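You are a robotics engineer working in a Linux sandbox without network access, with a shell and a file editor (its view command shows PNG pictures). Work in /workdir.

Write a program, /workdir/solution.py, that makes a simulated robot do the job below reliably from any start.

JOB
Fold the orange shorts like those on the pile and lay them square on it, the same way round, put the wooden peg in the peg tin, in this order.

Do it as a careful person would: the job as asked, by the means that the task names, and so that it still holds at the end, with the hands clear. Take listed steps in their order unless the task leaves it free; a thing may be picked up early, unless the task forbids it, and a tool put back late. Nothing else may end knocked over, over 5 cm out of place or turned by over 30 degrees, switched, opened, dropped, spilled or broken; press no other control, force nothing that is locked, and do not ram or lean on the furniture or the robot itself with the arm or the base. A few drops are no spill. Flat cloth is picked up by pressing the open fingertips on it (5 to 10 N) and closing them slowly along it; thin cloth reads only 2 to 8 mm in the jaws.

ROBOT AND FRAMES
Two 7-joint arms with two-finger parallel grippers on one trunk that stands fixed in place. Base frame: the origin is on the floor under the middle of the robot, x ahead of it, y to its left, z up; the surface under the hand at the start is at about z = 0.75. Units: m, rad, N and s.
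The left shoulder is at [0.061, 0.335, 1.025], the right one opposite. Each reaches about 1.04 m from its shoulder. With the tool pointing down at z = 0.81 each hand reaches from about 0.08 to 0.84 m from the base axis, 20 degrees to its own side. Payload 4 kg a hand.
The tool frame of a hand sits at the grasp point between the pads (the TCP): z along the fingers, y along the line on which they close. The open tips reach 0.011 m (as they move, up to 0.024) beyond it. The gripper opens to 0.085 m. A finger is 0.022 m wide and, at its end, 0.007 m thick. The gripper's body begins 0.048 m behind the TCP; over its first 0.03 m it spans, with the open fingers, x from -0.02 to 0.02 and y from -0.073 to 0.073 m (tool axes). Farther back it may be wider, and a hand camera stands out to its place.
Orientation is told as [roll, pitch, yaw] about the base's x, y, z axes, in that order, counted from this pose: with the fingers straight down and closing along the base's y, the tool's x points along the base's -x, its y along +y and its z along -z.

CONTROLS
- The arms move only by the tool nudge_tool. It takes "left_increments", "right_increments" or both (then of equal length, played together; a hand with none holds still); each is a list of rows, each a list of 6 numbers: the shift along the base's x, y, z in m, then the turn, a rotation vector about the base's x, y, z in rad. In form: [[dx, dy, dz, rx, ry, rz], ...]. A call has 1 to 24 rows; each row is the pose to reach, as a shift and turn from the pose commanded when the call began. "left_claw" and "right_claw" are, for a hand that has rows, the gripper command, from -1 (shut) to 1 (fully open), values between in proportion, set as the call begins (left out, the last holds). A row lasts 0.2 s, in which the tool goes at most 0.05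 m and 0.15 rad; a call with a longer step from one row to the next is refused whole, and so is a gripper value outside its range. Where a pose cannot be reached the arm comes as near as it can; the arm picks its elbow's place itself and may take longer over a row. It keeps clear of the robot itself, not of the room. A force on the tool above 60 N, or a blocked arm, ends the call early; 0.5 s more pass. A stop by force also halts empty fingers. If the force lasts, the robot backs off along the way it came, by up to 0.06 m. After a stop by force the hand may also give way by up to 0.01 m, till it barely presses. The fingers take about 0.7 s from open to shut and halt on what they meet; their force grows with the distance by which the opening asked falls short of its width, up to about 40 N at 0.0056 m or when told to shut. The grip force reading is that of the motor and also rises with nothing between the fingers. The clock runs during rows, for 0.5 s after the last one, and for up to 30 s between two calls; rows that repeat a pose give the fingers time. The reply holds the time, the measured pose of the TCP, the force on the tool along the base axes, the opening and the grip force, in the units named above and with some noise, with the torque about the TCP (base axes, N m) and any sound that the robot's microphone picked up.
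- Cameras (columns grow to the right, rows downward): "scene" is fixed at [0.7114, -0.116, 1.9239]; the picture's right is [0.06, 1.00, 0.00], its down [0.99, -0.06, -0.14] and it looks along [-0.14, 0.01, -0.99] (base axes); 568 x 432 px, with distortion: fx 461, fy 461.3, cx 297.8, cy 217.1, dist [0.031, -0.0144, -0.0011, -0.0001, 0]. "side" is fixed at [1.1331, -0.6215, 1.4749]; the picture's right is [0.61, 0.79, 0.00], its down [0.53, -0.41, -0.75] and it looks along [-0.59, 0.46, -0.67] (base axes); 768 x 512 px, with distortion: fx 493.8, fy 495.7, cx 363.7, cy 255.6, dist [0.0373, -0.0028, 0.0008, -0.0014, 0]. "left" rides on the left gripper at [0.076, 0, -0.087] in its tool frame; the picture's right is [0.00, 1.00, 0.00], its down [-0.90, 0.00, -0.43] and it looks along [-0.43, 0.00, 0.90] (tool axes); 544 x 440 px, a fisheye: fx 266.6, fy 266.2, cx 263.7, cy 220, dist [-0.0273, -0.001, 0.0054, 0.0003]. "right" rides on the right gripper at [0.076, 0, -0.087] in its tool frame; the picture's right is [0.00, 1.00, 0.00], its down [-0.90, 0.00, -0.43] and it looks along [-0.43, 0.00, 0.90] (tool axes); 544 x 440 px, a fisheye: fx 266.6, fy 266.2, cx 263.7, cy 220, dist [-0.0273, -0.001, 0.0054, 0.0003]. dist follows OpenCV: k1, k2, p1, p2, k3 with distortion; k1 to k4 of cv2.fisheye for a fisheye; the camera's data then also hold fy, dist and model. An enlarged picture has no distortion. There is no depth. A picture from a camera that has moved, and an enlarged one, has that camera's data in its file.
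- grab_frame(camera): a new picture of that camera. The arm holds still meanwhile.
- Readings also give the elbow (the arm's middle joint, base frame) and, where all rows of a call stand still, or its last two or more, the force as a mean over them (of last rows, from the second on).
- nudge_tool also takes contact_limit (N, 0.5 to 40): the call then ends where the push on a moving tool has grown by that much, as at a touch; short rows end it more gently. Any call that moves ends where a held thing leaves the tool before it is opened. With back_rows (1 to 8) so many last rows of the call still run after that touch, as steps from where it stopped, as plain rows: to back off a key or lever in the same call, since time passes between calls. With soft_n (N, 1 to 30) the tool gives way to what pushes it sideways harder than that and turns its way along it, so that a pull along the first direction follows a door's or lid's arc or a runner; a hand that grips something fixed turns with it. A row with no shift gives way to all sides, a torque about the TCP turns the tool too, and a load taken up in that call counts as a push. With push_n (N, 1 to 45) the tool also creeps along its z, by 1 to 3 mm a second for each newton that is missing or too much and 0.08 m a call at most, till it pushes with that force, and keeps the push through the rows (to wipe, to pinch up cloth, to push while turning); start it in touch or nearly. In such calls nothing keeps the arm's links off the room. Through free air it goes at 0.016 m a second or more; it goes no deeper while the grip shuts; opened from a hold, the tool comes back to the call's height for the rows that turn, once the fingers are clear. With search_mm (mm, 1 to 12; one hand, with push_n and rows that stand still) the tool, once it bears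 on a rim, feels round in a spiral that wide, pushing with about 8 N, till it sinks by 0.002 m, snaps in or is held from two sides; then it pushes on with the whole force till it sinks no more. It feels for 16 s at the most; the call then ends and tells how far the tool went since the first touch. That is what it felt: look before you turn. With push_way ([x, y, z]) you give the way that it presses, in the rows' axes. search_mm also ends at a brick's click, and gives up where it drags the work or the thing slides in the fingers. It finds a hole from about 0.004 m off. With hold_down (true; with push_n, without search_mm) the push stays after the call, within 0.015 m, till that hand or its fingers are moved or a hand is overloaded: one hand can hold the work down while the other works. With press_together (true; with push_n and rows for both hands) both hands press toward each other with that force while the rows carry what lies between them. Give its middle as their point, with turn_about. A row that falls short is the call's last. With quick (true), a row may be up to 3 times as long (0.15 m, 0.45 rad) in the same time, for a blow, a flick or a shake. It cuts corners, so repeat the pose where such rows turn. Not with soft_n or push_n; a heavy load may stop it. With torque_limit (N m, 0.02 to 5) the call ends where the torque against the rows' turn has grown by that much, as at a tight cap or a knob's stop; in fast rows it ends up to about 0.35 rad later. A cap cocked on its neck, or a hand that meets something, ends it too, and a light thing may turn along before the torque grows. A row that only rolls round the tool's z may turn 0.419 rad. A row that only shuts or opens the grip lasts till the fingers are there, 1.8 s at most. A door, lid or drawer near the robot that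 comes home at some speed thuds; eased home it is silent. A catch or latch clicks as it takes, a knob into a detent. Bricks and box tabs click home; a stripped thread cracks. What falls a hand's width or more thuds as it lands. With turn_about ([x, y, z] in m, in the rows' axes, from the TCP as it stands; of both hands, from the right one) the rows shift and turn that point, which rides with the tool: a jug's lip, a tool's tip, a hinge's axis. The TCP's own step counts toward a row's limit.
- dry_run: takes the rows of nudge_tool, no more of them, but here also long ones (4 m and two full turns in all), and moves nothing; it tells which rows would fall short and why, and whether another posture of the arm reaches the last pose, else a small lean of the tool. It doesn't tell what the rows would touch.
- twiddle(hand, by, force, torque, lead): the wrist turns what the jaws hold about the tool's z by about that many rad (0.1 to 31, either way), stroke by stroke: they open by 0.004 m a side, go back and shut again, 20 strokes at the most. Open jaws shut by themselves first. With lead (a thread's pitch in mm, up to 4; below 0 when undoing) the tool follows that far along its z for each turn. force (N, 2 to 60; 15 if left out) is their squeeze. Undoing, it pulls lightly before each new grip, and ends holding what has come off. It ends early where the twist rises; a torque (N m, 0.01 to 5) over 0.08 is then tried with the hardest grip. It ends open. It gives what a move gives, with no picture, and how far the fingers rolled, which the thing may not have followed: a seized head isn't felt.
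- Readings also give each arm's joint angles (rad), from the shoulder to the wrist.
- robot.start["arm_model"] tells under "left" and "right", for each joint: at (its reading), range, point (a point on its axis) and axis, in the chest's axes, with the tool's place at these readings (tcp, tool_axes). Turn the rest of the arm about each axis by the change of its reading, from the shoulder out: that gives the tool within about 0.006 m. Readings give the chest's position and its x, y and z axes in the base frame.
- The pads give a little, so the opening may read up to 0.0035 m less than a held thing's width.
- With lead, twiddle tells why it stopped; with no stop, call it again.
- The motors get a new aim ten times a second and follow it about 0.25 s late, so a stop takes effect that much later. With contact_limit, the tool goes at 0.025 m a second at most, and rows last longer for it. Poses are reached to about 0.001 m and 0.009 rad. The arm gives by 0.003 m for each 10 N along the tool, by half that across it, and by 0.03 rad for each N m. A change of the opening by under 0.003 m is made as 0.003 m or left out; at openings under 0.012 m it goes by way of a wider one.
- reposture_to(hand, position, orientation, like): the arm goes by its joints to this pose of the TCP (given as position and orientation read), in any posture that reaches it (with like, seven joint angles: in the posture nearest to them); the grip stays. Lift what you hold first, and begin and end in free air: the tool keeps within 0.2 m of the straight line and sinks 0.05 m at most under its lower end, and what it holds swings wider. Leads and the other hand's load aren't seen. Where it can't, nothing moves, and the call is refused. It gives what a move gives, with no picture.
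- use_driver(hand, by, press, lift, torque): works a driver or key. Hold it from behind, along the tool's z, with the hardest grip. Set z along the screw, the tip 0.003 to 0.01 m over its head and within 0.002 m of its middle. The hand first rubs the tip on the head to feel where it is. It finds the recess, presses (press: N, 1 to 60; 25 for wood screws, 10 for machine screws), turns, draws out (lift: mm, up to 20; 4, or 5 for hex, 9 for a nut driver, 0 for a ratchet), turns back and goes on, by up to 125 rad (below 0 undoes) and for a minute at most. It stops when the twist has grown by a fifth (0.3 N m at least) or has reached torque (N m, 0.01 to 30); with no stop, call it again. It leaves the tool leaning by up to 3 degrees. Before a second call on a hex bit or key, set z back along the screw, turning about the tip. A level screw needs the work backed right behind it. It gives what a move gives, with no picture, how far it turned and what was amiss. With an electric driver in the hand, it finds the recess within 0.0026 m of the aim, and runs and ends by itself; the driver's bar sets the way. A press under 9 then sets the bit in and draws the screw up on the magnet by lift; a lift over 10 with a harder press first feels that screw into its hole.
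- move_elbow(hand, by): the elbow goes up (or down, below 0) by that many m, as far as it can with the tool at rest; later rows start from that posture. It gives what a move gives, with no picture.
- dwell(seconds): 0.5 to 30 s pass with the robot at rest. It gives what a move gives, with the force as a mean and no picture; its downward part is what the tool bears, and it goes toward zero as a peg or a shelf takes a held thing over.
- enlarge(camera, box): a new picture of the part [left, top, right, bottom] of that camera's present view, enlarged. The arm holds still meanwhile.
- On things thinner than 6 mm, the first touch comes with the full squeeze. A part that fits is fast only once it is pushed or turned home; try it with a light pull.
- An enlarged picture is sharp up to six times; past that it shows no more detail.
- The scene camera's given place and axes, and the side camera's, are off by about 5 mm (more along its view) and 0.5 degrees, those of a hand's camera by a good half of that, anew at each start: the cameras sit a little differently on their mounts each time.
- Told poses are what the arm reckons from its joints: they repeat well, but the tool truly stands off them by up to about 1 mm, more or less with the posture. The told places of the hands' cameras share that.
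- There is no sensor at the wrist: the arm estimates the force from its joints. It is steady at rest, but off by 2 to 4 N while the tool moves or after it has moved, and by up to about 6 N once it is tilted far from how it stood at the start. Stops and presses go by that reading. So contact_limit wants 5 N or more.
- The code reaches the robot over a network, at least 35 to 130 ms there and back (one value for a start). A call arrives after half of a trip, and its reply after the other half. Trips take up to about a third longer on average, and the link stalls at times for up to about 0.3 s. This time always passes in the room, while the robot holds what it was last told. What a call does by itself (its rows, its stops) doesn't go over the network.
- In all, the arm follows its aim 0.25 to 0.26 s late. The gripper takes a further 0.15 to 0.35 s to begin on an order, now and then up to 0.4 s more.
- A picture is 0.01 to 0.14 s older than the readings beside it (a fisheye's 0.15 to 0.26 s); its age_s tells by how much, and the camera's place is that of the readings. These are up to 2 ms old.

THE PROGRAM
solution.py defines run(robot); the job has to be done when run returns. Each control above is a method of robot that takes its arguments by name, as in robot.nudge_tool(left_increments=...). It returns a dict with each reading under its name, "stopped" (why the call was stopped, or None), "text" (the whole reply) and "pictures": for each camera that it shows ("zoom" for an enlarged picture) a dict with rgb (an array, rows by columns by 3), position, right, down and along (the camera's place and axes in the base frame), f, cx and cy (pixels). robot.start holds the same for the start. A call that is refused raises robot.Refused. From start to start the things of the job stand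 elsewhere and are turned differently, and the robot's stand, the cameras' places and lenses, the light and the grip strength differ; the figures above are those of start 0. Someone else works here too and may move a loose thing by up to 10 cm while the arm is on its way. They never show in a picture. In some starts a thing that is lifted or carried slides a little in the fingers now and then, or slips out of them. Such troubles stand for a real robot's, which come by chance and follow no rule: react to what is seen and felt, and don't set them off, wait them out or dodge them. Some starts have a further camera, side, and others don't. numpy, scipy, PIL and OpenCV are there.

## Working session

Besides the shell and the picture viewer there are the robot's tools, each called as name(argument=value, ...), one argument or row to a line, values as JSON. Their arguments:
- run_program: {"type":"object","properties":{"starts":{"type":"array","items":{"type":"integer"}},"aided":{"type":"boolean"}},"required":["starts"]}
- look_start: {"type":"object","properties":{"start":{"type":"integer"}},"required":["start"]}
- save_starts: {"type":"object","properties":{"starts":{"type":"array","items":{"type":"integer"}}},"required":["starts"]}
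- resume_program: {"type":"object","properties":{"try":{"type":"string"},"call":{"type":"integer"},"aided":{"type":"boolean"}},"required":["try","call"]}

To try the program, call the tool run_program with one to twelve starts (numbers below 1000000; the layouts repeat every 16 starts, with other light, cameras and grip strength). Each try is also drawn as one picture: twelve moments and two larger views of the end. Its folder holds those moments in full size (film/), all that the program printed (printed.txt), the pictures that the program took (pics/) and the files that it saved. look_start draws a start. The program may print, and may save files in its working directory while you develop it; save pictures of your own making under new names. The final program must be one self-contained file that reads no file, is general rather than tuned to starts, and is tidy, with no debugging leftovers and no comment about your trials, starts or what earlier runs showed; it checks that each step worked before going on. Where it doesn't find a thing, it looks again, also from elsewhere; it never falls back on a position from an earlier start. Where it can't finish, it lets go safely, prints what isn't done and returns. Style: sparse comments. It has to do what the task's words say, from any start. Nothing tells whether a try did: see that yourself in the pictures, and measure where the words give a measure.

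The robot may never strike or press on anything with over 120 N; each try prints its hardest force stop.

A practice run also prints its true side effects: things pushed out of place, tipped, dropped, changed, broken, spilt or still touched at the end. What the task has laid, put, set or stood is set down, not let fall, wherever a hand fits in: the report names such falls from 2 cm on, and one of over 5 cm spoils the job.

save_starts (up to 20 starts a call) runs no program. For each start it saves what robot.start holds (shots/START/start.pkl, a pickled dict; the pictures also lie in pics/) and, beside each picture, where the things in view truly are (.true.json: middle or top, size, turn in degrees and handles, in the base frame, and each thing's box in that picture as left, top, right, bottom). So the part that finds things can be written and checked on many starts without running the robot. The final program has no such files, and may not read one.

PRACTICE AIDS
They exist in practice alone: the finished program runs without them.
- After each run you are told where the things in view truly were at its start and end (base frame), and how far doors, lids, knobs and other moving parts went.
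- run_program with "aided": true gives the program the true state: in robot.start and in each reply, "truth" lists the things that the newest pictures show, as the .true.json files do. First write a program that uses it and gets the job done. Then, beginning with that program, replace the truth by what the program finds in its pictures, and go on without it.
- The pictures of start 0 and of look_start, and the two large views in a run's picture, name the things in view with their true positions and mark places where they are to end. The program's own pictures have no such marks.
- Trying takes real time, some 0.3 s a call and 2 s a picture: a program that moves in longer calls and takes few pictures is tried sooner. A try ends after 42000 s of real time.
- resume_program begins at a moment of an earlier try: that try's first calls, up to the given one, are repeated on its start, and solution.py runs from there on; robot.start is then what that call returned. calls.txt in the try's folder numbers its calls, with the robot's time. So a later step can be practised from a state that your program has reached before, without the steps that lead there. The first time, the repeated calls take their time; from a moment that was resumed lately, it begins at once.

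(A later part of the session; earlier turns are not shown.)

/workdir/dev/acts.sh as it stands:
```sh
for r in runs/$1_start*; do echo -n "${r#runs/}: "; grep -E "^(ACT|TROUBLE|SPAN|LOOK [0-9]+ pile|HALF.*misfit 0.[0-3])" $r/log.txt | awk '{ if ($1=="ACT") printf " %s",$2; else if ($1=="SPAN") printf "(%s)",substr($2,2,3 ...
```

```bash
cd /workdir && bash dev/acts.sh 017 | cut -c1-420; echo; grep -h "^WAIST\|^ACT\|^LOOK\|^  at" runs/024_start5000/log.txt | sed 's/(\[\[.*//' | sed -n 12,70p | cut -c1-150
```

```text
017_start27:  strip strip ends(.60) waist(.35) wipe halve [0.11 0.010 0.009] pile <0.004> strip T strip ends(.65) waist(.35) wipe halve [0.13 0.007 0.022] pile <0.000> <0.000>
017_start29:  strip strip ends(.58) waist(.35) wipe waist(.35) wipe waist(.35) wipe halve [0.18 0.015 0.019] pile <-0.003> strip T strip ends(.59) waist(.35) wipe halve [0.17 0.012 0.021] pile <-0.006> T
017_start32:  strip strip ends(.62) waist(.35) wipe waist(.35) wipe halve [0.18 0.006 0.020] pile <0.002> strip T strip T strip ends(.63) ends(.68) waist(.35) wipe waist(.35) wipe halve [0.17 0.010 0.022] pile <-0.002>
017_start33:  strip strip ends(.59) ends(.67) waist(.35) wipe waist(.35) wipe halve [0.18 0.016 0.013] pile <0.000> strip ends(.61) ends(.64) waist(.35) wipe halve [0.16 0.013 0.019] pile <0.010> strip T strip strip ends(.58) ends T ends(.69) waist(.35) T T T T T T T T
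017_start35:  strip strip ends(.67) waist(.35) wipe halve [0.13 0.008 0.011] pile <-0.001> strip T strip T strip ends(.61) ends(.68) waist(.35) wipe waist(.35) wipe halve [0.23 0.021 0.017] pile <0.006> strip strip strip ends(.61) ends(.39) ends(.49)
017_start36:  strip strip ends(.60) ends(.67) waist(.35) wipe halve [0.17 0.004 0.015] pile <-0.003> strip ends(.66) waist(.35) wipe waist(.35) wipe waist(.35) wipe halve [0.14 0.007 0.017] pile <-0.001> <0.002>
017_start37:  strip strip ends(.62) ends(.63) waist(.35) wipe halve [0.16 0.014 0.023] pile <-0.005> strip T strip ends(.59) ends(.65) waist(.35) wipe halve [0.17 0.002 0.017] pile <-0.000> T
017_start38:  strip strip ends(.62) waist(.35) wipe halve [0.13 0.015 0.022] pile <0.003> strip ends(.66) waist(.35) wipe halve [0.15 0.010 0.015] pile <0.004> strip ends(.62) ends(.59) waist(.35) wipe halve [0.13 0.012 0.012] pile <-0.001>
017_start39:  strip strip ends(.62) waist(.35) wipe halve [0.08 0.008 0.009] pile <-0.007> strip T strip ends(.59) ends(.68) ends(.61) waist(.34) wipe halve T [0.11 0.008 0.016] pile <-0.002> T <0.000> <0.001>
017_start40:  strip strip strip ends(.64) ends(.55) ends(.62) strip strip ends(.55) ends(.46) ends(.54) strip ends(.65) ends(.41) ends(.60) waist(.35) wipe halve [0.10 0.008 0.011] pile <-0.003> strip ends(.63) ends(.65) waist(.35) wipe halve
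017_start41:  strip strip ends(.58) ends(.63) waist(.35) wipe halve [0.16 0.005 0.018] pile <-0.004> strip ends(.60) ends(.68) waist(.35) wipe halve [0.14 0.004 0.013] pile <-0.004>
017_start42:  strip T strip strip ends(.60) ends(.44) ends(.56) waist(.35) wipe waist(.35) wipe halve [0.21 0.003 0.031] pile <-0.003> strip ends(.62) waist(.35) wipe halve [0.11 0.008 0.014] pile <-0.001> <0.001>

LOOK 5 area 0.167 
WAIST [0.518 0.06  0.135] misfit 0.07 (array([ 0.285, -0.021,  0.016]), array([ 0.32 , -0.036,  0.194]))
ACT waist
LOOK 6 area 0.225 
WAIST [ 0.397  0.104 -0.164] misfit 0.12 (array([ 0.285, -0.003,  0.016]), array([0.46 , 0.005, 0.108]))
ACT waist
LOOK 7 area 0.222 
WAIST [ 0.394  0.104 -0.144] misfit 0.13 (array([ 0.28 , -0.004,  0.014]), array([ 0.46 , -0.035,  0.2  ]))
ACT waist
LOOK 8 area 0.222 
WAIST [ 0.392  0.108 -0.156] misfit 0.16 (array([ 0.28 , -0.006,  0.014]), array([ 0.455, -0.005,  0.12 ]))
ACT wipe
LOOK 9 area 0.218 
WAIST [ 0.397  0.108 -0.093] misfit 0.07 (array([0.43 , 0.014, 0.006]), array([ 0.46 , -0.029,  0.12 ]))
ACT waist
LOOK 10 area 0.220 
WAIST [ 0.392  0.107 -0.149] misfit 0.14 (array([ 0.28 , -0.005,  0.012]), array([ 0.455, -0.002,  0.114]))
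ACT wipe
LOOK 11 area 0.216 
WAIST [ 0.397  0.107 -0.088] misfit 0.07 (array([0.425, 0.013, 0.004]), array([ 0.46 , -0.035,  0.136]))
ACT waist
LOOK 12 area 0.221 
WAIST [ 0.393  0.106 -0.152] misfit 0.13 (array([ 0.28 , -0.003,  0.012]), array([ 0.46 , -0.001,  0.12 ]))
ACT wipe
LOOK 13 area 0.217 
WAIST [ 0.398  0.108 -0.097] misfit 0.07 (array([0.43 , 0.015, 0.004]), array([ 0.46 , -0.024,  0.118]))
ACT waist
LOOK 14 area 0.220 
WAIST [ 0.392  0.108 -0.153] misfit 0.16 (array([0.275, 0.   , 0.01 ]), array([0.455, 0.01 , 0.118]))
ACT waist
LOOK 15 area 0.214 
WAIST [ 0.386  0.109 -0.159] misfit 0.19 (array([ 0.275, -0.004,  0.01 ]), array([ 0.45 , -0.001,  0.116]))
ACT wipe
LOOK 16 area 0.211 
WAIST [ 0.388  0.109 -0.1  ] misfit 0.08 (array([0.42 , 0.016, 0.006]), array([ 0.455, -0.044,  0.154]))
ACT waist
LOOK 17 area 0.217 
WAIST [ 0.392  0.112 -0.169] misfit 0.19 (array([0.275, 0.004, 0.002]), array([0.455, 0.019, 0.12 ]))
ACT waist
LOOK 18 area 0.198 
WAIST [ 0.384  0.106 -0.158] misfit 0.14 (array([0.275, 0.006, 0.014]), array([0.45 , 0.019, 0.12 ]))
ACT waist
LOOK 19 area 0.190 
WAIST [ 0.385  0.103 -0.19 ] misfit 0.13 (array([0.26 , 0.019, 0.016]), array([0.43 , 0.033, 0.1  ]))
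ACT ends
LOOK 20 area 0.124 
ACT ends
LOOK 21 area 0.092 
ACT ends
LOOK 22 area 0.110 
ACT strip
  at left [0.71 0.12 0.77 3.36 0.   0.  ]
LOOK 23 area 0.091 
ACT ends
LOOK 24 area 0.142 
WAIST [0.622 0.063 0.534] misfit 0.54 0
ACT ends
LOOK 25 area 0.176 
WAIST [0.514 0.037 0.13 ] misfit 0.13 (array([ 0.295, -0.012,  0.026]), array([ 0.335, -0.027,  0.208]))
```

```bash
cd /workdir && python3 dev/looks.py 270 6 6 17 024_start5000 && cp /tmp/s.png /tmp/s1.png && python3 dev/looks.py 270 6 31 48 024_start5011 && python3 -c "
import cv2,numpy as np
cv2.imwrite('/tmp/s.png',np.vstack([cv2.imread('/tmp/s1.png'),cv2.imread('/tmp/s.png')]))"
```

```text
(no output)
```

View /tmp/s.png

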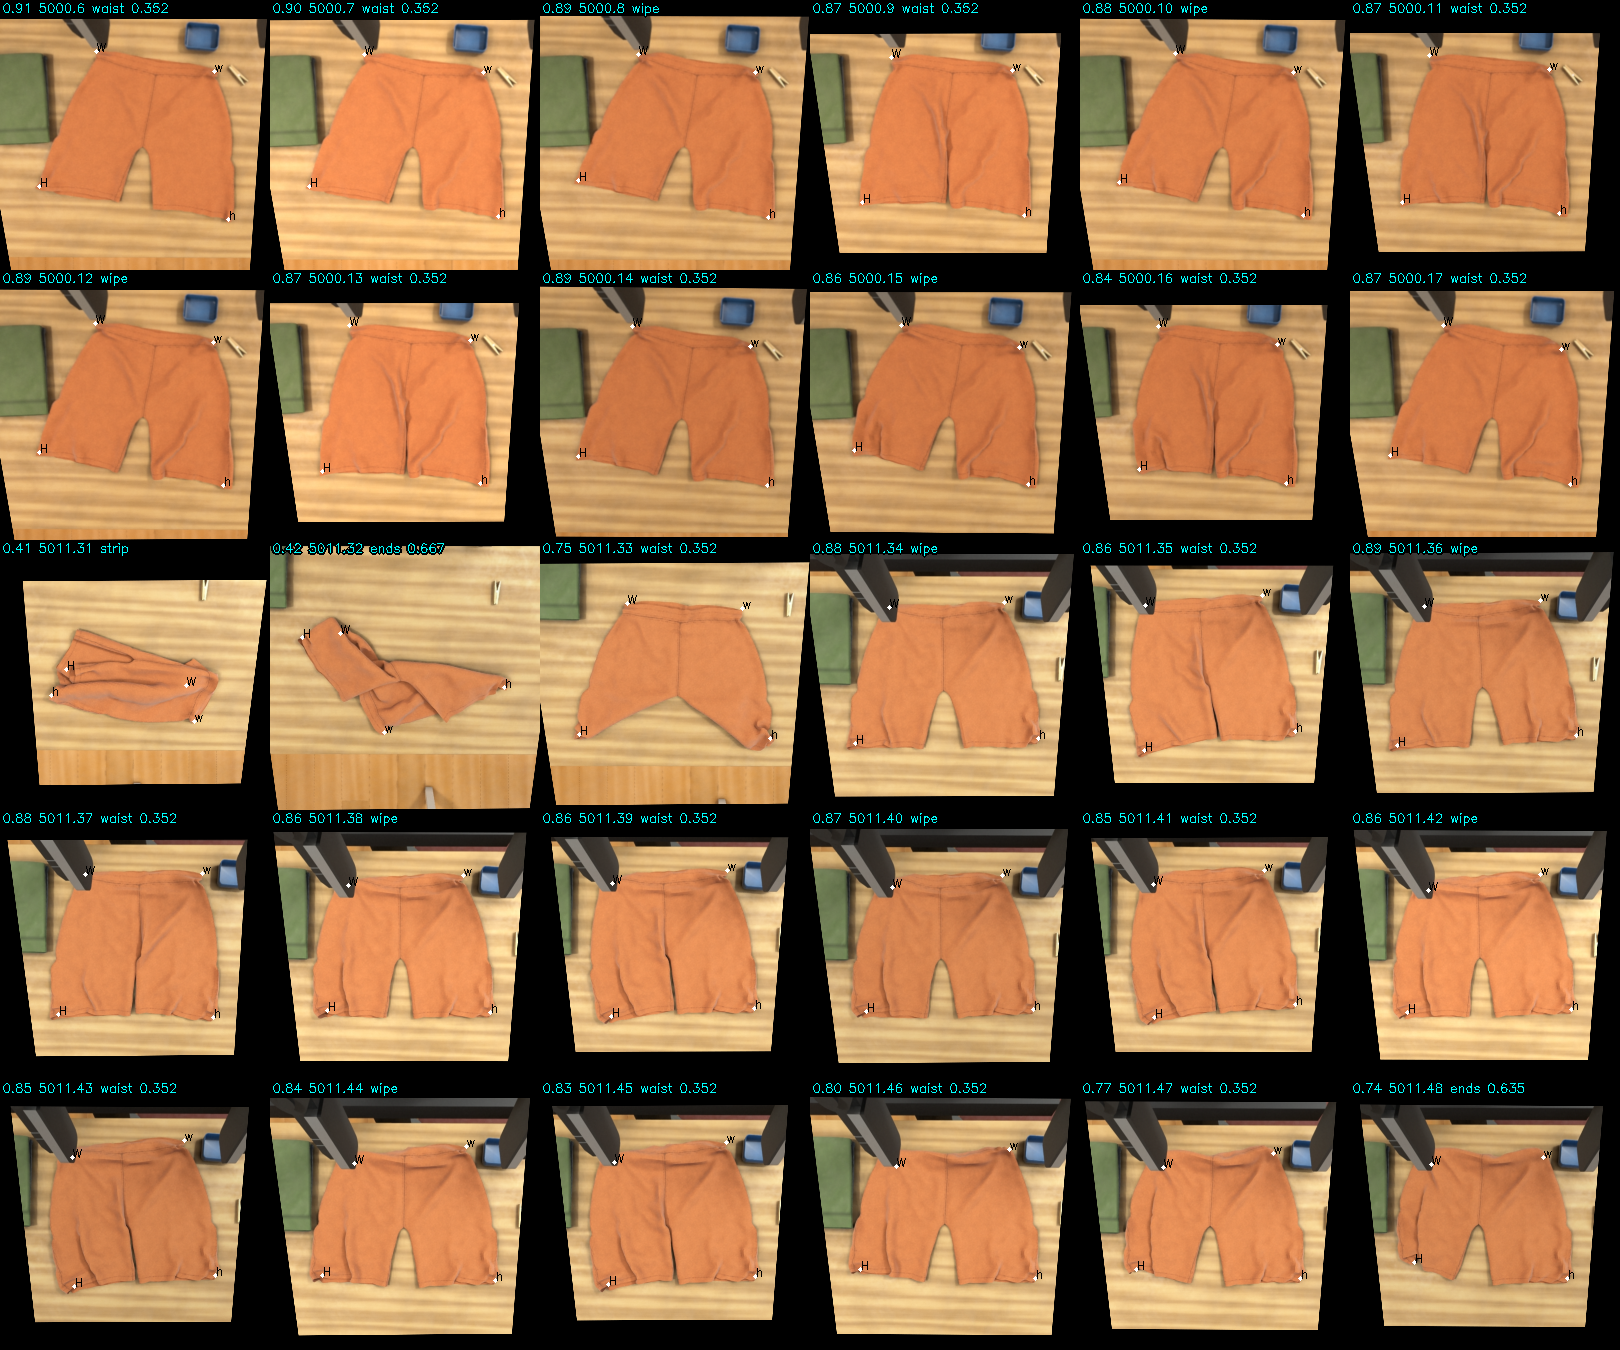

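```bash
cd /workdir; cat dev/parts/d_job.py
```

```text
class Job:
    def __init__(self, robot):
        self.rig = Rig(robot)
        self.pile = self.tin = self.peg = None
        self.site = self.half_site = None
        self.pile_dist = self.twist = None
        self.moves, self.left_at, self.missed = ["none"], [], []
        self.packets = 0
        self.shots = 0  #D

    # Looking

    def look_at_cloth(self):
        rig = self.rig
        for y in 0.4 * self.site[1] + np.array([0, -0.25, 0.25]):
            poses = {h: pose((0.53, y + 0.14 * SIDE[h]), 1.26, PI, (0.27, 0)) for h in HANDS}
            rig.go(poses, gaps=dict.fromkeys(HANDS, 0.085))
            if self.unwind():
                rig.go(poses)
            wide = [rig.zoom(h) for h in HANDS]
            views = [p.flat() for p in wide]
            if area_of(agreed(views, is_orange)) > 0.01:
                break
        self.follow_tin(wide[0])
        rough = Cloth(views)
        pictures = [rig.zoom(h, rough.rim[::5], 0.04) for h in HANDS]
        cloth = Cloth([self.top_view(p) for p in pictures], grow(rough.mask, 20))
        if self.pile_moved([p.flat(z=PILE_TOP) for p in wide], 0.02):
            log("PILE MOVED")  #D
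            with suppress(Trouble):
                self.find_pile()
                self.choose_sites()
        self.shots += 1  #D
        t = self.rig.truth  #D
        log("LOOK %d area %.3f" % (self.shots, cloth.area), t and ([np.round(c, 3).tolist() for c in t["own_corners"]], t["neck"], t["lies_open"], t["top_z"]))  #D
        pickle.dump(dict(mask=np.packbits(cloth.mask), truth=t, pics=[vars(p) for p in pictures], site=self.site, pile=self.pile, tin=self.tin, peg=self.peg, moves=self.moves, left_at=self.left_at, half_site=self.half_site, off=rig.camera_off), open("look%02d.pkl" % self.shots, "wb"))  #D
        return cloth

    def top_view(self, picture):
        """The picture laid on the table and the pile, but for the strip that the pile hides."""
        on_pile = self.pile_dist < 0
        rgb, valid = picture.flat(z=np.where(on_pile, PILE_TOP + 0.008, TABLE + 0.003))
        passing = GRID + (picture.p[:2] - GRID) * (PILE_TOP + 0.018 - TABLE) / (picture.p[2] - TABLE)
        return rgb, valid & (on_pile | (sample(self.pile_dist, passing) > 0))

    def viewpoints(self, h, near, height):
        """Takes the hand to places to look from: first over the thing's last place, then over the table at large."""
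        spots = [] if near is None else [(np.asarray(near)[:2], height)]
        spots += [(np.array([x, y * SIDE[h]]), 0.55) for x, y in ((0.47, 0.35), (0.72, 0.35), (0.6, 0.0), (0.42, 0.5))]
        for spot, z in spots:
            self.rig.go({h: over(spot, z), OTHER[h]: parked(OTHER[h])}, gaps=dict.fromkeys(HANDS, 0.085))
            yield spot

    def find_pile(self):
        self.unwind()
        for _ in self.viewpoints("right", None if self.pile is None else place(self.pile, FOLDED).mean(0), 0.5):
            green = solid(agreed([self.rig.zoom("right").flat(z=PILE_TOP)], is_green) & (GRID[..., 0] > 0.22))
            if not 0.03 < area_of(green) < 0.1:
                continue
            found, misfit = fit_shape(green, FOLDED)
            log("PILE", found.round(3), round(misfit, 2))  #D
            if misfit < 0.3:
                self.pile = found
                self.pile_dist = distance(paint(place(found, PILE_BOX))) - 0.004
                return
        raise Trouble("the pile is not in view")

    def pile_moved(self, views, margin):
        """Whether green shows beyond the margin around the place where the pile was found."""
        return area_of(agreed(views, is_green) & (self.pile_dist > margin) & (self.pile_dist < margin + 0.025)) > 0.001

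    def find_tin(self):
        for spot in self.viewpoints("left", self.tin, 0.35):
            found = tin_in(self.rig.zoom("left"))
            if found is not None:
                picture = self.rig.zoom("left", found[:2], 0.09)
                found = tin_in(picture, patch(found, 0.09, 0.001))
            if found is not None:
                log("TIN", found.round(3))  #D
                self.tin = found
                return picture
        raise Trouble("the tin is not in view")

    def find_peg(self):
        for spot in self.viewpoints("left", self.peg, 0.4):
            close = self.peg is not None and norm(spot - self.peg[:2]) < 1e-6
            spots = [spot] if close else [spot + [0.05, dy] for dy in (-0.1, 0.1)]
            found = [f for p in spots for f in peg_shapes(self.rig.zoom("left", p, 0.18), p, 0.18)]
            if found:
                self.peg = np.hstack(max(found, key=lambda f: f[0])[1:])
                log("PEG", self.peg.round(3), [round(f[0]) for f in found])  #D
                return
        raise Trouble("the peg is not in view")

    def follow_tin(self, picture):
        found = tin_in(picture)
        if found is not None and (self.tin is None or norm(found[:2] - self.tin[:2]) > 0.03):
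            log("TIN MOVED", found.round(3))  #D
            self.tin = found
            self.choose_sites()

    def survey(self):
        self.park()
        self.find_pile()
        for find in (self.find_peg, self.find_tin):
            with suppress(Trouble):
                find()
        marks = dict(left=(0.5, 0.3) if self.peg is None else self.peg[:2], right=place(self.pile, [0.22, -0.1]))
        self.rig.align_cameras({h: np.array([np.clip(p[0], 0.5, 0.62), p[1]]) for h, p in marks.items()})
        self.choose_sites()

    def crowding(self, poses, shape, weights):
        """How badly the shape, at each of the poses, crowds the pile, the tin and the peg."""
        area = paint(shape + [0.5, 0])
        inner = GRID[::10, ::10][area[::10, ::10]] - [0.5, 0]
        pts = placed(poses, np.vstack([along(shape, 0.03, closed=True), inner]))
        cost = weights[0] * lacking(sample(self.pile_dist, pts).min(1), 0.025)
        for thing, outline, margin, weight in ((self.tin, TIN, 0.04, weights[1]), (self.peg, PEG, 0.025, weights[2])):
            if thing is not None:
                cost += weight * lacking(sample(distance(paint(place(thing, outline))), pts).min(1), margin)
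        return cost + 8 * lacking(pts[..., 0].min(1), 0.31) + 8 * lacking(0.94, pts[..., 0].max(1))

    def choose_sites(self):
        """Where to spread the shorts, waistband near, and where to lay them halved, waistband to the left."""
        def grid(xs, ys, angles):
            return np.array([(x, y, a) for x in np.arange(*xs, 0.015) for y in np.arange(*ys, 0.015)
                             for a in np.radians(np.arange(*angles, 5))])

        def reach(poses, p, h):
            return np.linalg.norm(placed(poses, np.array([p]))[:, 0] - SHOULDER[h][:2], axis=1)

        poses = grid((0.31, 0.48), (-0.15, 0.2), (-20, 11))
        far = reach(poses, (0.43, 0), "right")
        cost = self.crowding(poses, WHOLE, (0.5, 6, 0.1)) + 0.01 * poses[:, 2] ** 2
        cost += 0.1 * lacking(0.74, far) + 5 * lacking(0.85, far)
        self.site = poses[np.argmin(cost)]
        log("SITE", self.site.round(3), "cost %.5f" % cost.min())  #D
        poses = grid((0.42, 0.86), (0.05, 0.55), (-140, -84))
        far = reach(poses, (0.272, 0.25), "right")
        cost = self.crowding(poses, HALF, (2, 6, 1)) + 0.002 * (poses[:, 2] + 2.1) ** 2
        cost += 0.3 * lacking(0.7, far) + 2 * lacking(0.8, far) + 2 * lacking(0.95, reach(poses, (0.02, 0.38), "left"))
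        xs = placed(poses, np.array([[0.4, 0.4], [0.44, 0.05]]))[..., 0]
        cost += 2 * lacking(0.96, xs[:, 0]) + 0.05 * lacking(xs[:, 1], 0.42)
        self.half_site = poses[np.argmin(cost)]
        log("SITE2", self.half_site.round(3), "cost %.5f" % cost.min())  #D

    # Taking and leaving cloth

    def park(self):
        for h in HANDS:
            self.rig.repose(h, parked(h))

    def unwind(self):
        """Brings an arm whose shoulder has wound itself round back to its usual posture."""
        wound = [h for h in HANDS if np.abs(self.rig.last[h + "_joint angles"])[[0, 2]].max() > 1.5]
        for h in wound:
            self.rig.repose(h, parked(h))
        return wound

    def floor(self, p):
        """The height that the fingertips must stay above to open at p."""
        by_tin = self.tin is not None and norm(p[:2] - self.tin[:2]) < 0.085
        return PILE_TOP - 0.008 if by_tin or sample(self.pile_dist, p[None, :2])[0] < 0.035 else TABLE

    def grip_on(self, h, tip, cloth, closing=None, end=None, gap=0.045):
        """The best (cost, pose) to pinch at a tip, the fingers closing about along closing; end is (place, turn) ahead."""
        want = heading(tip.inward) if closing is None else heading(closing) - PI / 2
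        middle = natural_yaw(h, tip.p)
        options = []
        for yaw in middle + wrap(want + np.radians(np.arange(0, 360, 15)) - middle):
            cost = (0.2 if closing is None else 0.6) * abs(wrap(2 * (yaw - want))) / 2 + 0.08 * abs(yaw - middle)
            if end is not None:
                cost += 0.8 * max(abs(yaw + end[1] - natural_yaw(h, end[0])) - 2.0, 0)
            if abs(yaw - middle) < 2.2:
                options.append((cost, yaw))
        spots = patch(tip.p, 0.07, 0.002).reshape(-1, 2)
        spots = spots[np.argsort(np.linalg.norm(spots - tip.p, axis=1))]
        for p in self.missed:
            spots = spots[np.linalg.norm(spots - p, axis=1) > 0.02]
        best = None
        for cost, yaw in sorted(options):
            if best and cost >= best[0]:
                break
            fingers = np.outer([1, -1], way(yaw + PI / 2)) * (gap / 2 + 0.003)
            on_cloth = sample(cloth.dist, spots[:, None] + fingers).max(1) < -0.007
            swept = np.linspace(*(fingers * (1 + 0.02 / gap)), 5)
            beside = sample(self.pile_dist, spots[:, None] + np.vstack([swept + d * way(yaw) for d in (-0.011, 0.011)]))
            level = (beside.max(1) < -0.015) | (beside.min(1) > 0.006)
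            if not (on_cloth & level).any():
                continue
            k = np.argmax(on_cloth & level)
            q = least_lean(h, spots[k], PILE_TOP if beside[k].max() < 0 else TABLE, yaw, gap)
            if q is not None:
                cost += norm(q[4:]) + 10 * max(norm(spots[k] - tip.p) - 0.04, 0)
                best = (cost, q) if best is None or cost < best[0] else best
        return best

    def pair(self, left, right, cloth, closing=None, gap=0.045):
        turn = -wrap(heading(left.p - right.p) - PI / 2)
        grips = {h: self.grip_on(h, t, cloth, closing, ((0.6, 0.2 * SIDE[h]), turn), gap) for h, t in zip(HANDS, (left, right))}
        if None in grips.values() or abs(turn) > 1.9:
            return None
        grips = {h: g[1] for h, g in grips.items()}
        log("PAIR gap %.3f" % arm_gap(grips), left.p.round(2), right.p.round(2), *[g.round(3) for g in grips.values()])  #D
        return grips if arm_gap(grips) > 0.15 else None

    def press(self, grips, gaps, force=6):
        """Sets the fingertips on the cloth, feeling for it over the last stretch."""
        rig = self.rig
        ways = {h: [parked(h)] * 3 for h in HANDS}
        for h, q in grips.items():
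            start = rig.place(h)
            ways[h] = [pose(start + 0.6 * (q[:3] - start), max(start[2] - 0.2, 0.98), q[3], q[4:]),
                       raised(q, 0.1), raised(q, 0.045)]
        rig.go(ways, gaps=gaps)
        rig.go({h: raised(q, -0.001) for h, q in grips.items()}, contact_limit=6)
        rig.play({h: [rig.pose(h)] for h in grips}, push_n=force)

    def pinch(self, grips, gaps, force=6):
        """Presses the open fingertips on the cloth and shuts them."""
        rig = self.rig
        self.missed += [q[:2] for q in grips.values()]
        self.press(grips, gaps, force)
        rig.stay(dict.fromkeys(grips, 0.0), rows=2, push_n=force)
        log("HELD", *["%.1f" % (1000 * rig.width(h)) for h in grips])  #D
        self.check_held(grips)
        if len(grips) == 2:
            self.twist = {h: grips[h][3] - self.bar()[3] for h in HANDS}

    def check_held(self, hands, least=0.001):
        if any(self.rig.width(h) < least for h in hands):
            raise Trouble("the cloth is not in the fingers")

    def release(self, hands, brush=None):
        """Opens the hands and draws them back; with brush they first stroke the fold down that way."""
        rig = self.rig
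        self.left_at = [rig.place(h)[:2] for h in hands]
        rig.stay(dict.fromkeys(hands, 0.04))
        ways = {}
        for h in hands:
            q = rig.pose(h) if brush is None else shifted(rig.pose(h), brush)
            back = np.r_[-frame(q)[:, 2] if brush is None else UP, 0, 0, 0]
            ways[h] = [q, q + 0.03 * back, raised(q, 0.06) + 0.05 * back]
        rig.go(ways, speed=0.03)

    def let_go(self):
        """Lays whatever the hands still hold on the free part of the table, opens them and draws them back."""
        rig = self.rig
        holding = [h for h in HANDS if 0.001 < rig.width(h) < 0.02 and rig.place(h)[2] > 0.88]
        for attempt in range(3):
            try:
                if attempt == 0 and len(holding) == 1:
                    h = OTHER[holding[0]]
                    rig.go({h: [raised(rig.pose(h), 0.03), parked(h)]}, gaps={h: 0.04})
                    self.lay_strip(holding[0])
                elif attempt < 2 and holding:
                    rig.go({h: pose((0.74, self.site[1] + 0.12 * SIDE[h]), 0.85, rig.pose(h)[3]) for h in HANDS})
                    self.release(HANDS)
                    self.left_at = []
                else:
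                    rig.stay(dict.fromkeys(HANDS, 0.04))
                holding = []
                rig.go({h: raised(rig.pose(h), max(1.0 - rig.place(h)[2], 0)) for h in HANDS})
                return self.park()
            except Trouble:
                continue

    def bar(self):
        """The line between the hands: middle, direction, length."""
        left, right = self.rig.place("left"), self.rig.place("right")
        return np.r_[(left + right) / 2, PI / 2 + wrap(heading(left - right) - PI / 2), norm(left - right)]

    def carry(self, bars, splay=0.0, **options):
        """Takes the line between the hands through the bars, the tools turning with it; a sixth figure leans them back."""
        now = np.r_[self.bar(), 0]
        ways = {h: [] for h in HANDS}
        for goal in bars:
            goal = np.r_[goal, 0][:6]
            steps = 1 + int(abs(goal[3] - now[3]) / 0.4)
            for b in np.linspace(now, goal, steps + 1)[1:]:
                for h in HANDS:
                    out = b[:2] + SIDE[h] * b[4] / 2 * way(b[3]) - SHOULDER[h][:2]
                    b[:2] -= unit(out) * max(norm(out) - np.sqrt(1.0 - (b[2] - 1.025) ** 2), 0)
                for h in HANDS:
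                    p = b[:2] + SIDE[h] * b[4] / 2 * way(b[3])
                    middle = natural_yaw(h, p)
                    yaw = np.clip(b[3] + self.twist[h], middle - 2.45, middle + 2.45)
                    ways[h].append(pose(p, b[2], yaw, b[5] * way(b[3] - PI / 2) - SIDE[h] * splay * way(b[3])))
< truncated lines 292-323 >
...    first = now[:2] + 0.7 * (cloth.middle - now[:2])
        self.carry([[min(first[0], 0.72), 0.8 * first[1], 1.1, (now[3] + PI / 2) / 2, min(now[4], span)],
                    [0.68, self.site[1], z, PI / 2, span]])

    def lay_strip(self, h):
        """Hangs the shorts from one hand and lays them out in a strip across the far part of the table."""
        rig, s = self.rig, SIDE[h]
        pile = place(self.pile, FOLDED)
        x = float(np.clip(pile[:, 0].max() + 0.14, 0.8, 0.85))
        y = max(0.48 * s, pile[:, 1].min() + 0.03)
        top, q = np.array([0.52, y - 0.52 * s]), rig.pose(h)
        rig.go({h: [pose(q[:2] + 0.3 * (top - q[:2]), max(q[2], 1.15), q[3]), pose(top, 1.47, natural_yaw(h, top))]}, rest=2)
        self.check_held([h])
        way_down = (((x - 0.02, y - 0.58 * s), 1.3), ((x, y - 0.36 * s), 1.15), ((x, y), 0.8))
        rig.go({h: [pose(p, z, natural_yaw(h, p)) for p, z in way_down]})
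        self.release([h])

    def lay_by_ends(self, grips, cloth):
        """Hangs the shorts from two far corners and lays them out toward the far edge."""
        self.pinch(grips, dict.fromkeys(HANDS, 0.045))
        self.lift_span(cloth, 1.33, min(self.bar()[4], 0.64))
        taut = self.stretch(0.7)
        span = taut - np.interp(taut, (0.5, 0.62), (0.01, 0.075))
        drag = np.clip(0.48 - self.site[0], 0.02, 0.08)
        self.lay(np.array([0.9, self.site[1]]), PI / 2, span, (0.43, 0.41), drag, inward=False)
        self.release(HANDS)

    def lay_by_waist(self, cloth, lie):
        """Hangs the shorts from the ends of the waistband and lays them out, waistband near."""
        u, v = way(lie[2]), way(lie[2] + PI / 2)
        corners = [cloth.corner(place(lie, WAIST * [1, s]), unit(s * v - u)) for s in (1, -1)]
        grips = self.pair(*corners, cloth, u, 0.04)
        if not grips:
            return False
        self.begin("waist")
        self.pinch(grips, dict.fromkeys(HANDS, 0.04))
        span = min(self.bar()[4] + 0.02, 0.352)
        log("SPAN %.3f from %.3f" % (span, self.bar()[4]))  #D
        self.lift_span(cloth, 1.3, span)
        end = place(self.site, [0.025, 0])
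        floor = max(self.floor(p) for p in place(self.site, [[0.03, 0.17], [0.03, -0.17]]))
        self.lay(end, self.site[2] + PI / 2, span, (0.455, 0.43), np.clip(0.47 - end[0], 0.03, 0.1), lean=0.2,
                 height=floor - TABLE + 0.045)
        self.release(HANDS)
        return True

    def spread(self, cloth):
        """Takes the shorts by what hung lowest: with the corner opposite if that is far enough off, else alone."""
        opposite = {t: max(cloth.tips, key=lambda o: norm(o.p - t.p)) for t in cloth.tips}
        rank, lowest, enough = {t: t.cover for t in cloth.tips}, cloth.tips, 0.6
        if self.left_at and cloth.tips:
            line = along(self.left_at * 2, 0.03)
            depth = {t: np.linalg.norm(line - t.p, axis=1).min() for t in cloth.tips}
            rank = {t: -2 * d for t, d in depth.items()}
            lowest = [t for t in sorted(cloth.tips, key=rank.get) if depth[t] > max(0.2, max(depth.values()) - 0.08)]
            enough = 0.42 if len(self.left_at) == 2 else 0.51 if self.repeated("strip", 3) else 0.57
        if not self.repeated("ends", 3):
            for t in lowest[:3]:
                if norm(opposite[t].p - t.p) > enough and self.take_ends(cloth, t, opposite[t]):
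                    return
        grips = [(rank[t], h, self.grip_on(h, t, cloth)) for t in sorted(cloth.tips, key=rank.get)[:4] for h in HANDS]
        options = [(order + 0.1 * grip[0], h, grip[1]) for order, h, grip in grips if grip]
        _, h, q = min(options or self.inner_grips(cloth), key=lambda o: o[0])
        self.begin("strip")
        log("  at", h, q.round(2))  #D
        self.pinch({h: q}, {h: 0.045})
        self.lay_strip(h)

    def inner_grips(self, cloth):
        spots = GRID[cloth.dist < -0.03][::150]
        grips = [(h, self.grip_on(h, Tip(p, way(0), 1), cloth)) for h in HANDS
                 for p in sorted(spots, key=lambda p: norm(p - SHOULDER[h][:2]))[:4]]
        options = [(grip[0], h, grip[1]) for h, grip in grips if grip]
        if not options:
            raise Trouble("the shorts are out of reach")
        return options

    def take_ends(self, cloth, *ends):
        grips = self.pair(*sorted(ends, key=lambda t: -t.p[1]), cloth)
        if grips:
            self.begin("ends")
            self.lay_by_ends(grips, cloth)
        return bool(grips)

    # Folding

    def close_legs(self, lie, row):
        """Wipes one leg toward the other, so that the open fingers can span both inseams."""
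        u, middle, width = row
        s = 1 if middle > 0 else -1
        start = place(lie, [u, middle + s * (width / 2 + 0.03)])
        shift = -s * (width - 0.006) * way(lie[2] + PI / 2)
        q = least_lean("right", start, TABLE, lie[2] + PI, 0.02)
        if q is None:
            return False
        self.begin("wipe")
        self.press({"right": q}, {"right": 0.02})
        self.rig.go({"right": shifted(self.rig.pose("right"), shift)}, speed=0.015, push_n=6)
        self.rig.go({"right": raised(self.rig.pose("right"), 0.08)})
        return True

    def raise_ridge(self, grips, gaps):
        """Pinches deep and hard, through all the layers, and draws them up into a ridge between the hands."""
        self.pinch(grips, gaps, force=10)
        self.rig.go({h: raised(self.rig.pose(h), 0.07) for h in HANDS}, speed=0.035, rest=2)
        log("RIDGE", *["%.1f" % (1000 * self.rig.width(h)) for h in HANDS])  #D
        self.check_held(HANDS, 0.0029)

    def halve(self, cloth, lie, rows):
        """Lifts the open shorts along their middle, so that the halves hang together, and lays them down so."""
        rows = rows[(rows[:, 0] > 0.315) & (rows[:, 0] < min(rows[-1, 0] - 0.025, 0.412))]
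        if not len(rows) or rows[-1, 2] > 0.135:
            return False
        narrow = rows[rows[:, 2] < 0.03]
        if not len(narrow) or narrow[-1, 0] < rows[-1, 0] - 0.02:
            if not self.repeated("wipe", 2) and self.close_legs(lie, rows[-1]):
                return True
        if not len(narrow):
            narrow = rows[rows[:, 2] < 0.045]
        if not len(narrow):
            return False
        self.begin("halve")
        gaps = {"left": 0.075, "right": 0.085}
        waist = np.c_[np.arange(0.015, 0.07, 0.003), np.full(19, 0.004)]
        depth = np.max([sample(cloth.dist, place(lie, waist + [0, v])) for v in (-0.04, 0.04)], axis=0)
        waist, legs = waist[np.argmax(depth <= max(-0.016, depth.min()))], narrow[-1, :2]
        grips = roomiest({"left": place(lie, waist), "right": place(lie, legs)}, dict.fromkeys(HANDS, lie[2] + PI), TABLE, gaps)
        log("  at", waist.round(3), narrow[-1].round(3), "gap %.3f" % arm_gap(grips), *[g.round(2) for g in grips.values()])  #D
        self.raise_ridge(grips, gaps)
        self.lay_half(waist[0], legs[0])
        return True

    def lay_half(self, waist, legs):
        """Lays down the halved shorts, which the hands hold at these distances from the waistband's edge."""
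        now, site = self.bar(), self.half_site
        ends = place(site, [[waist, 0.025], [legs, 0.02 + 0.29 * max(legs - 0.275, 0)]])
        span = norm(ends[0] - ends[1])
        self.carry([np.r_[now[:2], 0.95, now[3], span], np.r_[now[:2], 1.1, now[3], span], np.r_[0.66, now[1], 1.12, 2.2, span]])
        self.lay(ends.mean(0), heading(ends[0] - ends[1]), span, (0.25, 0.168), 0.07, lean=0.6)
        self.release(HANDS, -0.055 * way(site[2] + PI / 2))
        self.left_at = self.left_at[:1]

    def ridge_grips(self, lie, gaps):
        """Poses to pinch the halved shorts at both ends of the cross fold, as far apart as the arms allow."""
        turn = wrap(self.pile[2] + PI - lie[2])
        spots, yaws = {}, {}
        for h, end in zip(HANDS, place(self.pile, RIDGE_LAID)):
            spots[h] = place(lie, RIDGE[h])
            yaws[h] = min((lie[2] + PI / 2 + k * PI for k in range(-2, 4)),
                          key=lambda a: max(abs(a - natural_yaw(h, spots[h])), abs(a + turn - natural_yaw(h, end))))
        return roomiest(spots, yaws, TABLE + 0.004, gaps)

    def lay_on_pile(self, lie):
        """Lifts the halved shorts by the line of the cross fold and lays them on the pile, waistband on top."""
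        self.begin("pile")
        self.find_pile()
        gaps = dict.fromkeys(HANDS, 0.07)
        self.raise_ridge(self.ridge_grips(lie, gaps), gaps)
        now, ends = self.bar(), place(self.pile, RIDGE_LAID)
        span, angle = norm(ends[0] - ends[1]), heading(ends[0] - ends[1])
        self.carry([np.r_[now[:2], 0.92, now[3], span], np.r_[now[:2], 1.1, (now[3] + angle) / 2, span]], 0.2, speed=0.035)
        self.lay(ends.mean(0), angle, span, (0.25, 0.17), 0.06, floor=PILE_TOP, lean=0.55, height=0.048, splay=0.2)
        self.packets += 1
        self.release(HANDS, -0.05 * way(self.pile[2]))
        self.left_at = self.left_at[:1]

    def square_on_pile(self):
        """Measures the shorts on the pile from over two opposite corners, so that each edge is seen straight down."""
        corners = place(self.pile, PILE_BOX)
        views = []
        pictures = []  #D
        for corner in corners[::2]:
            self.rig.go({"right": over(corner, 0.5), "left": parked("left")}, gaps=dict.fromkeys(HANDS, 0.085))
            picture = self.rig.zoom("right", corners, 0.07, PILE_TOP)
            views.append(picture.flat(z=PILE_TOP + 0.005))
            pictures.append(picture)  #D
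        mask = solid(agreed(views, is_orange) & (self.pile_dist < 0.06))
        if not mask.any():
            return False
        uv = local(self.pile, GRID[mask])
        beyond = np.array([PILE_BOX.min(0) - uv.min(0), uv.max(0) - PILE_BOX.max(0)])
        short, out = strays(mask, place(self.pile, FOLDED))
        excess = max(beyond.max() - 0.011, -beyond.min() - 0.02, np.abs(beyond.sum(0)).max() - 0.017, short - 0.02, out - 0.022)
        self.shots += 1  #D
        log("LOOK %d pile" % self.shots, "beyond", (1000 * beyond.ravel()).round(), "short %.3f out %.3f excess %.3f" % (short, out, excess), self.pile_moved(views, 0.008), self.rig.truth)  #D
        pickle.dump(dict(mask=np.packbits(mask), truth=self.rig.truth, pics=[vars(p) for p in pictures], pile=self.pile), open("look%02d.pkl" % self.shots, "wb"))  #D
        return excess < np.interp(self.packets, (1, 2, 4), (0, 0.001, 0.005)) and not self.pile_moved(views, 0.008)

    def begin(self, move):
        log("ACT", move)  #D
        self.moves.append(move)

    def repeated(self, move, times):
        return self.moves[-times:] == [move] * times

    def advance(self, cloth):
        """Makes the next move toward the folded shorts, by how they lie."""
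        if cloth.area < 0.135:
            lie, misfit = fit_shape(cloth.mask, HALF, self.half_site[2] + np.array([-0.2, 0, 0.2]))
            short, out = strays(cloth.mask, place(lie, HALF))
            log("HALF", lie.round(3), "misfit %.2f short %.3f out %.3f" % (misfit, short, out), "off", local(self.half_site, lie[:2]).round(3))  #D
            if misfit < 0.27 and short < 0.025 and out < 0.035 and not self.repeated("pile", 2):
                return self.lay_on_pile(lie)
        else:
            lie, misfit = min((cloth.waist(near) for near in (self.site, np.array([0.47, self.site[1], 0]))), key=lambda f: f[1])
            rows = cloth.between_legs(lie)
            crotch = len(rows) > 0 and 0.25 <= rows[0, 0] <= 0.34
            log("WAIST", lie.round(3), "misfit %.2f" % misfit, len(rows) and (rows[0].round(3), rows[-1].round(3)))  #D
            laid = self.moves[-1] in ("waist", "wipe")
            legs = len(rows) > 0 and rows[-1, 0] > 0.42 and (crotch or self.moves[-1] == "wipe")
            if laid and legs and misfit < 0.3 and cloth.area > 0.185 and self.halve(cloth, lie, rows):
                return
            waistband = misfit < (0.37 if crotch or laid else 0.15)
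            if waistband and not self.repeated("waist", 3) and self.lay_by_waist(cloth, lie):
                return
        self.spread(cloth)

    def fold_shorts(self):
        for _ in range(70):
            try:
                if self.site is None:
                    self.survey()
                if self.moves[-1] == "pile" and self.square_on_pile():
                    return
                self.advance(self.look_at_cloth())
                self.missed = []
            except Trouble as trouble:
                log("TROUBLE", trouble)  #D
                self.let_go()
        raise Trouble("they would not lie flat")

    # The peg

    def take_peg(self, peg):
        rig = self.rig
        middle = natural_yaw("left", peg)
        grip = touching(peg[:2], TABLE, middle + wrap(2 * (peg[2] - middle)) / 2, 0, 0.036)
        rig.go({"left": [raised(grip, 0.1), raised(grip, 0.045)]}, gaps={"left": 0.036})
        if rig.go({"left": raised(grip, 0.003)}, contact_limit=6):
            rig.go({"left": raised(rig.pose("left"), 0.003)})
        rig.stay({"left": 0.0})
        log("PEG HELD", rig.width("left"))  #D
        if not 0.007 < rig.width("left") < 0.026:
            raise Trouble("the peg is not in the fingers")
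        return grip[2]

    def set_peg(self, z):
        rig = self.rig
        middle = natural_yaw("left", self.tin)
        drop = pose(self.tin, z + 0.004, middle + wrap(2 * (self.tin[2] - middle)) / 2)
        q = rig.pose("left")
        rig.go({"left": [raised(q, z + 0.048 - q[2]), raised(drop, 0.044)]}, speed=0.03)
        if rig.width("left") < 0.007:
            raise Trouble("the peg slipped out")
        rig.go({"left": drop}, contact_limit=5)
        rig.stay({"left": 0.028})
        rig.go({"left": raised(drop, 0.08)})

    def put_peg(self):
        rig = self.rig
        for _ in range(8):
            try:
                peg, inside = peg_in(self.find_tin(), self.tin)
                log("IN TIN", peg, inside)  #D
                if inside:
                    return
                if peg is None:
                    self.find_peg()
                self.set_peg(self.take_peg(self.peg if peg is None else peg))
            except Trouble as trouble:
                log("TROUBLE", trouble)  #D
                if 0.007 < rig.width("left") < 0.026:
                    rig.go({"left": raised(rig.pose("left"), TABLE + 0.02 - rig.place("left")[2])}, contact_limit=5)
                rig.stay({"left": 0.03})
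                rig.go({"left": raised(rig.pose("left"), max(0.95 - rig.place("left")[2], 0))})
        raise Trouble("it would not go in")


def run(robot):
    job = Job(robot)
    steps = ((job.fold_shorts, "the shorts are not folded on the pile"), (job.put_peg, "the peg is not in the tin"))
    for step, lack in steps:
        try:
            step()
        except Trouble as trouble:
            print(f"Not done: {lack}: {trouble}.")
            job.let_go()
```

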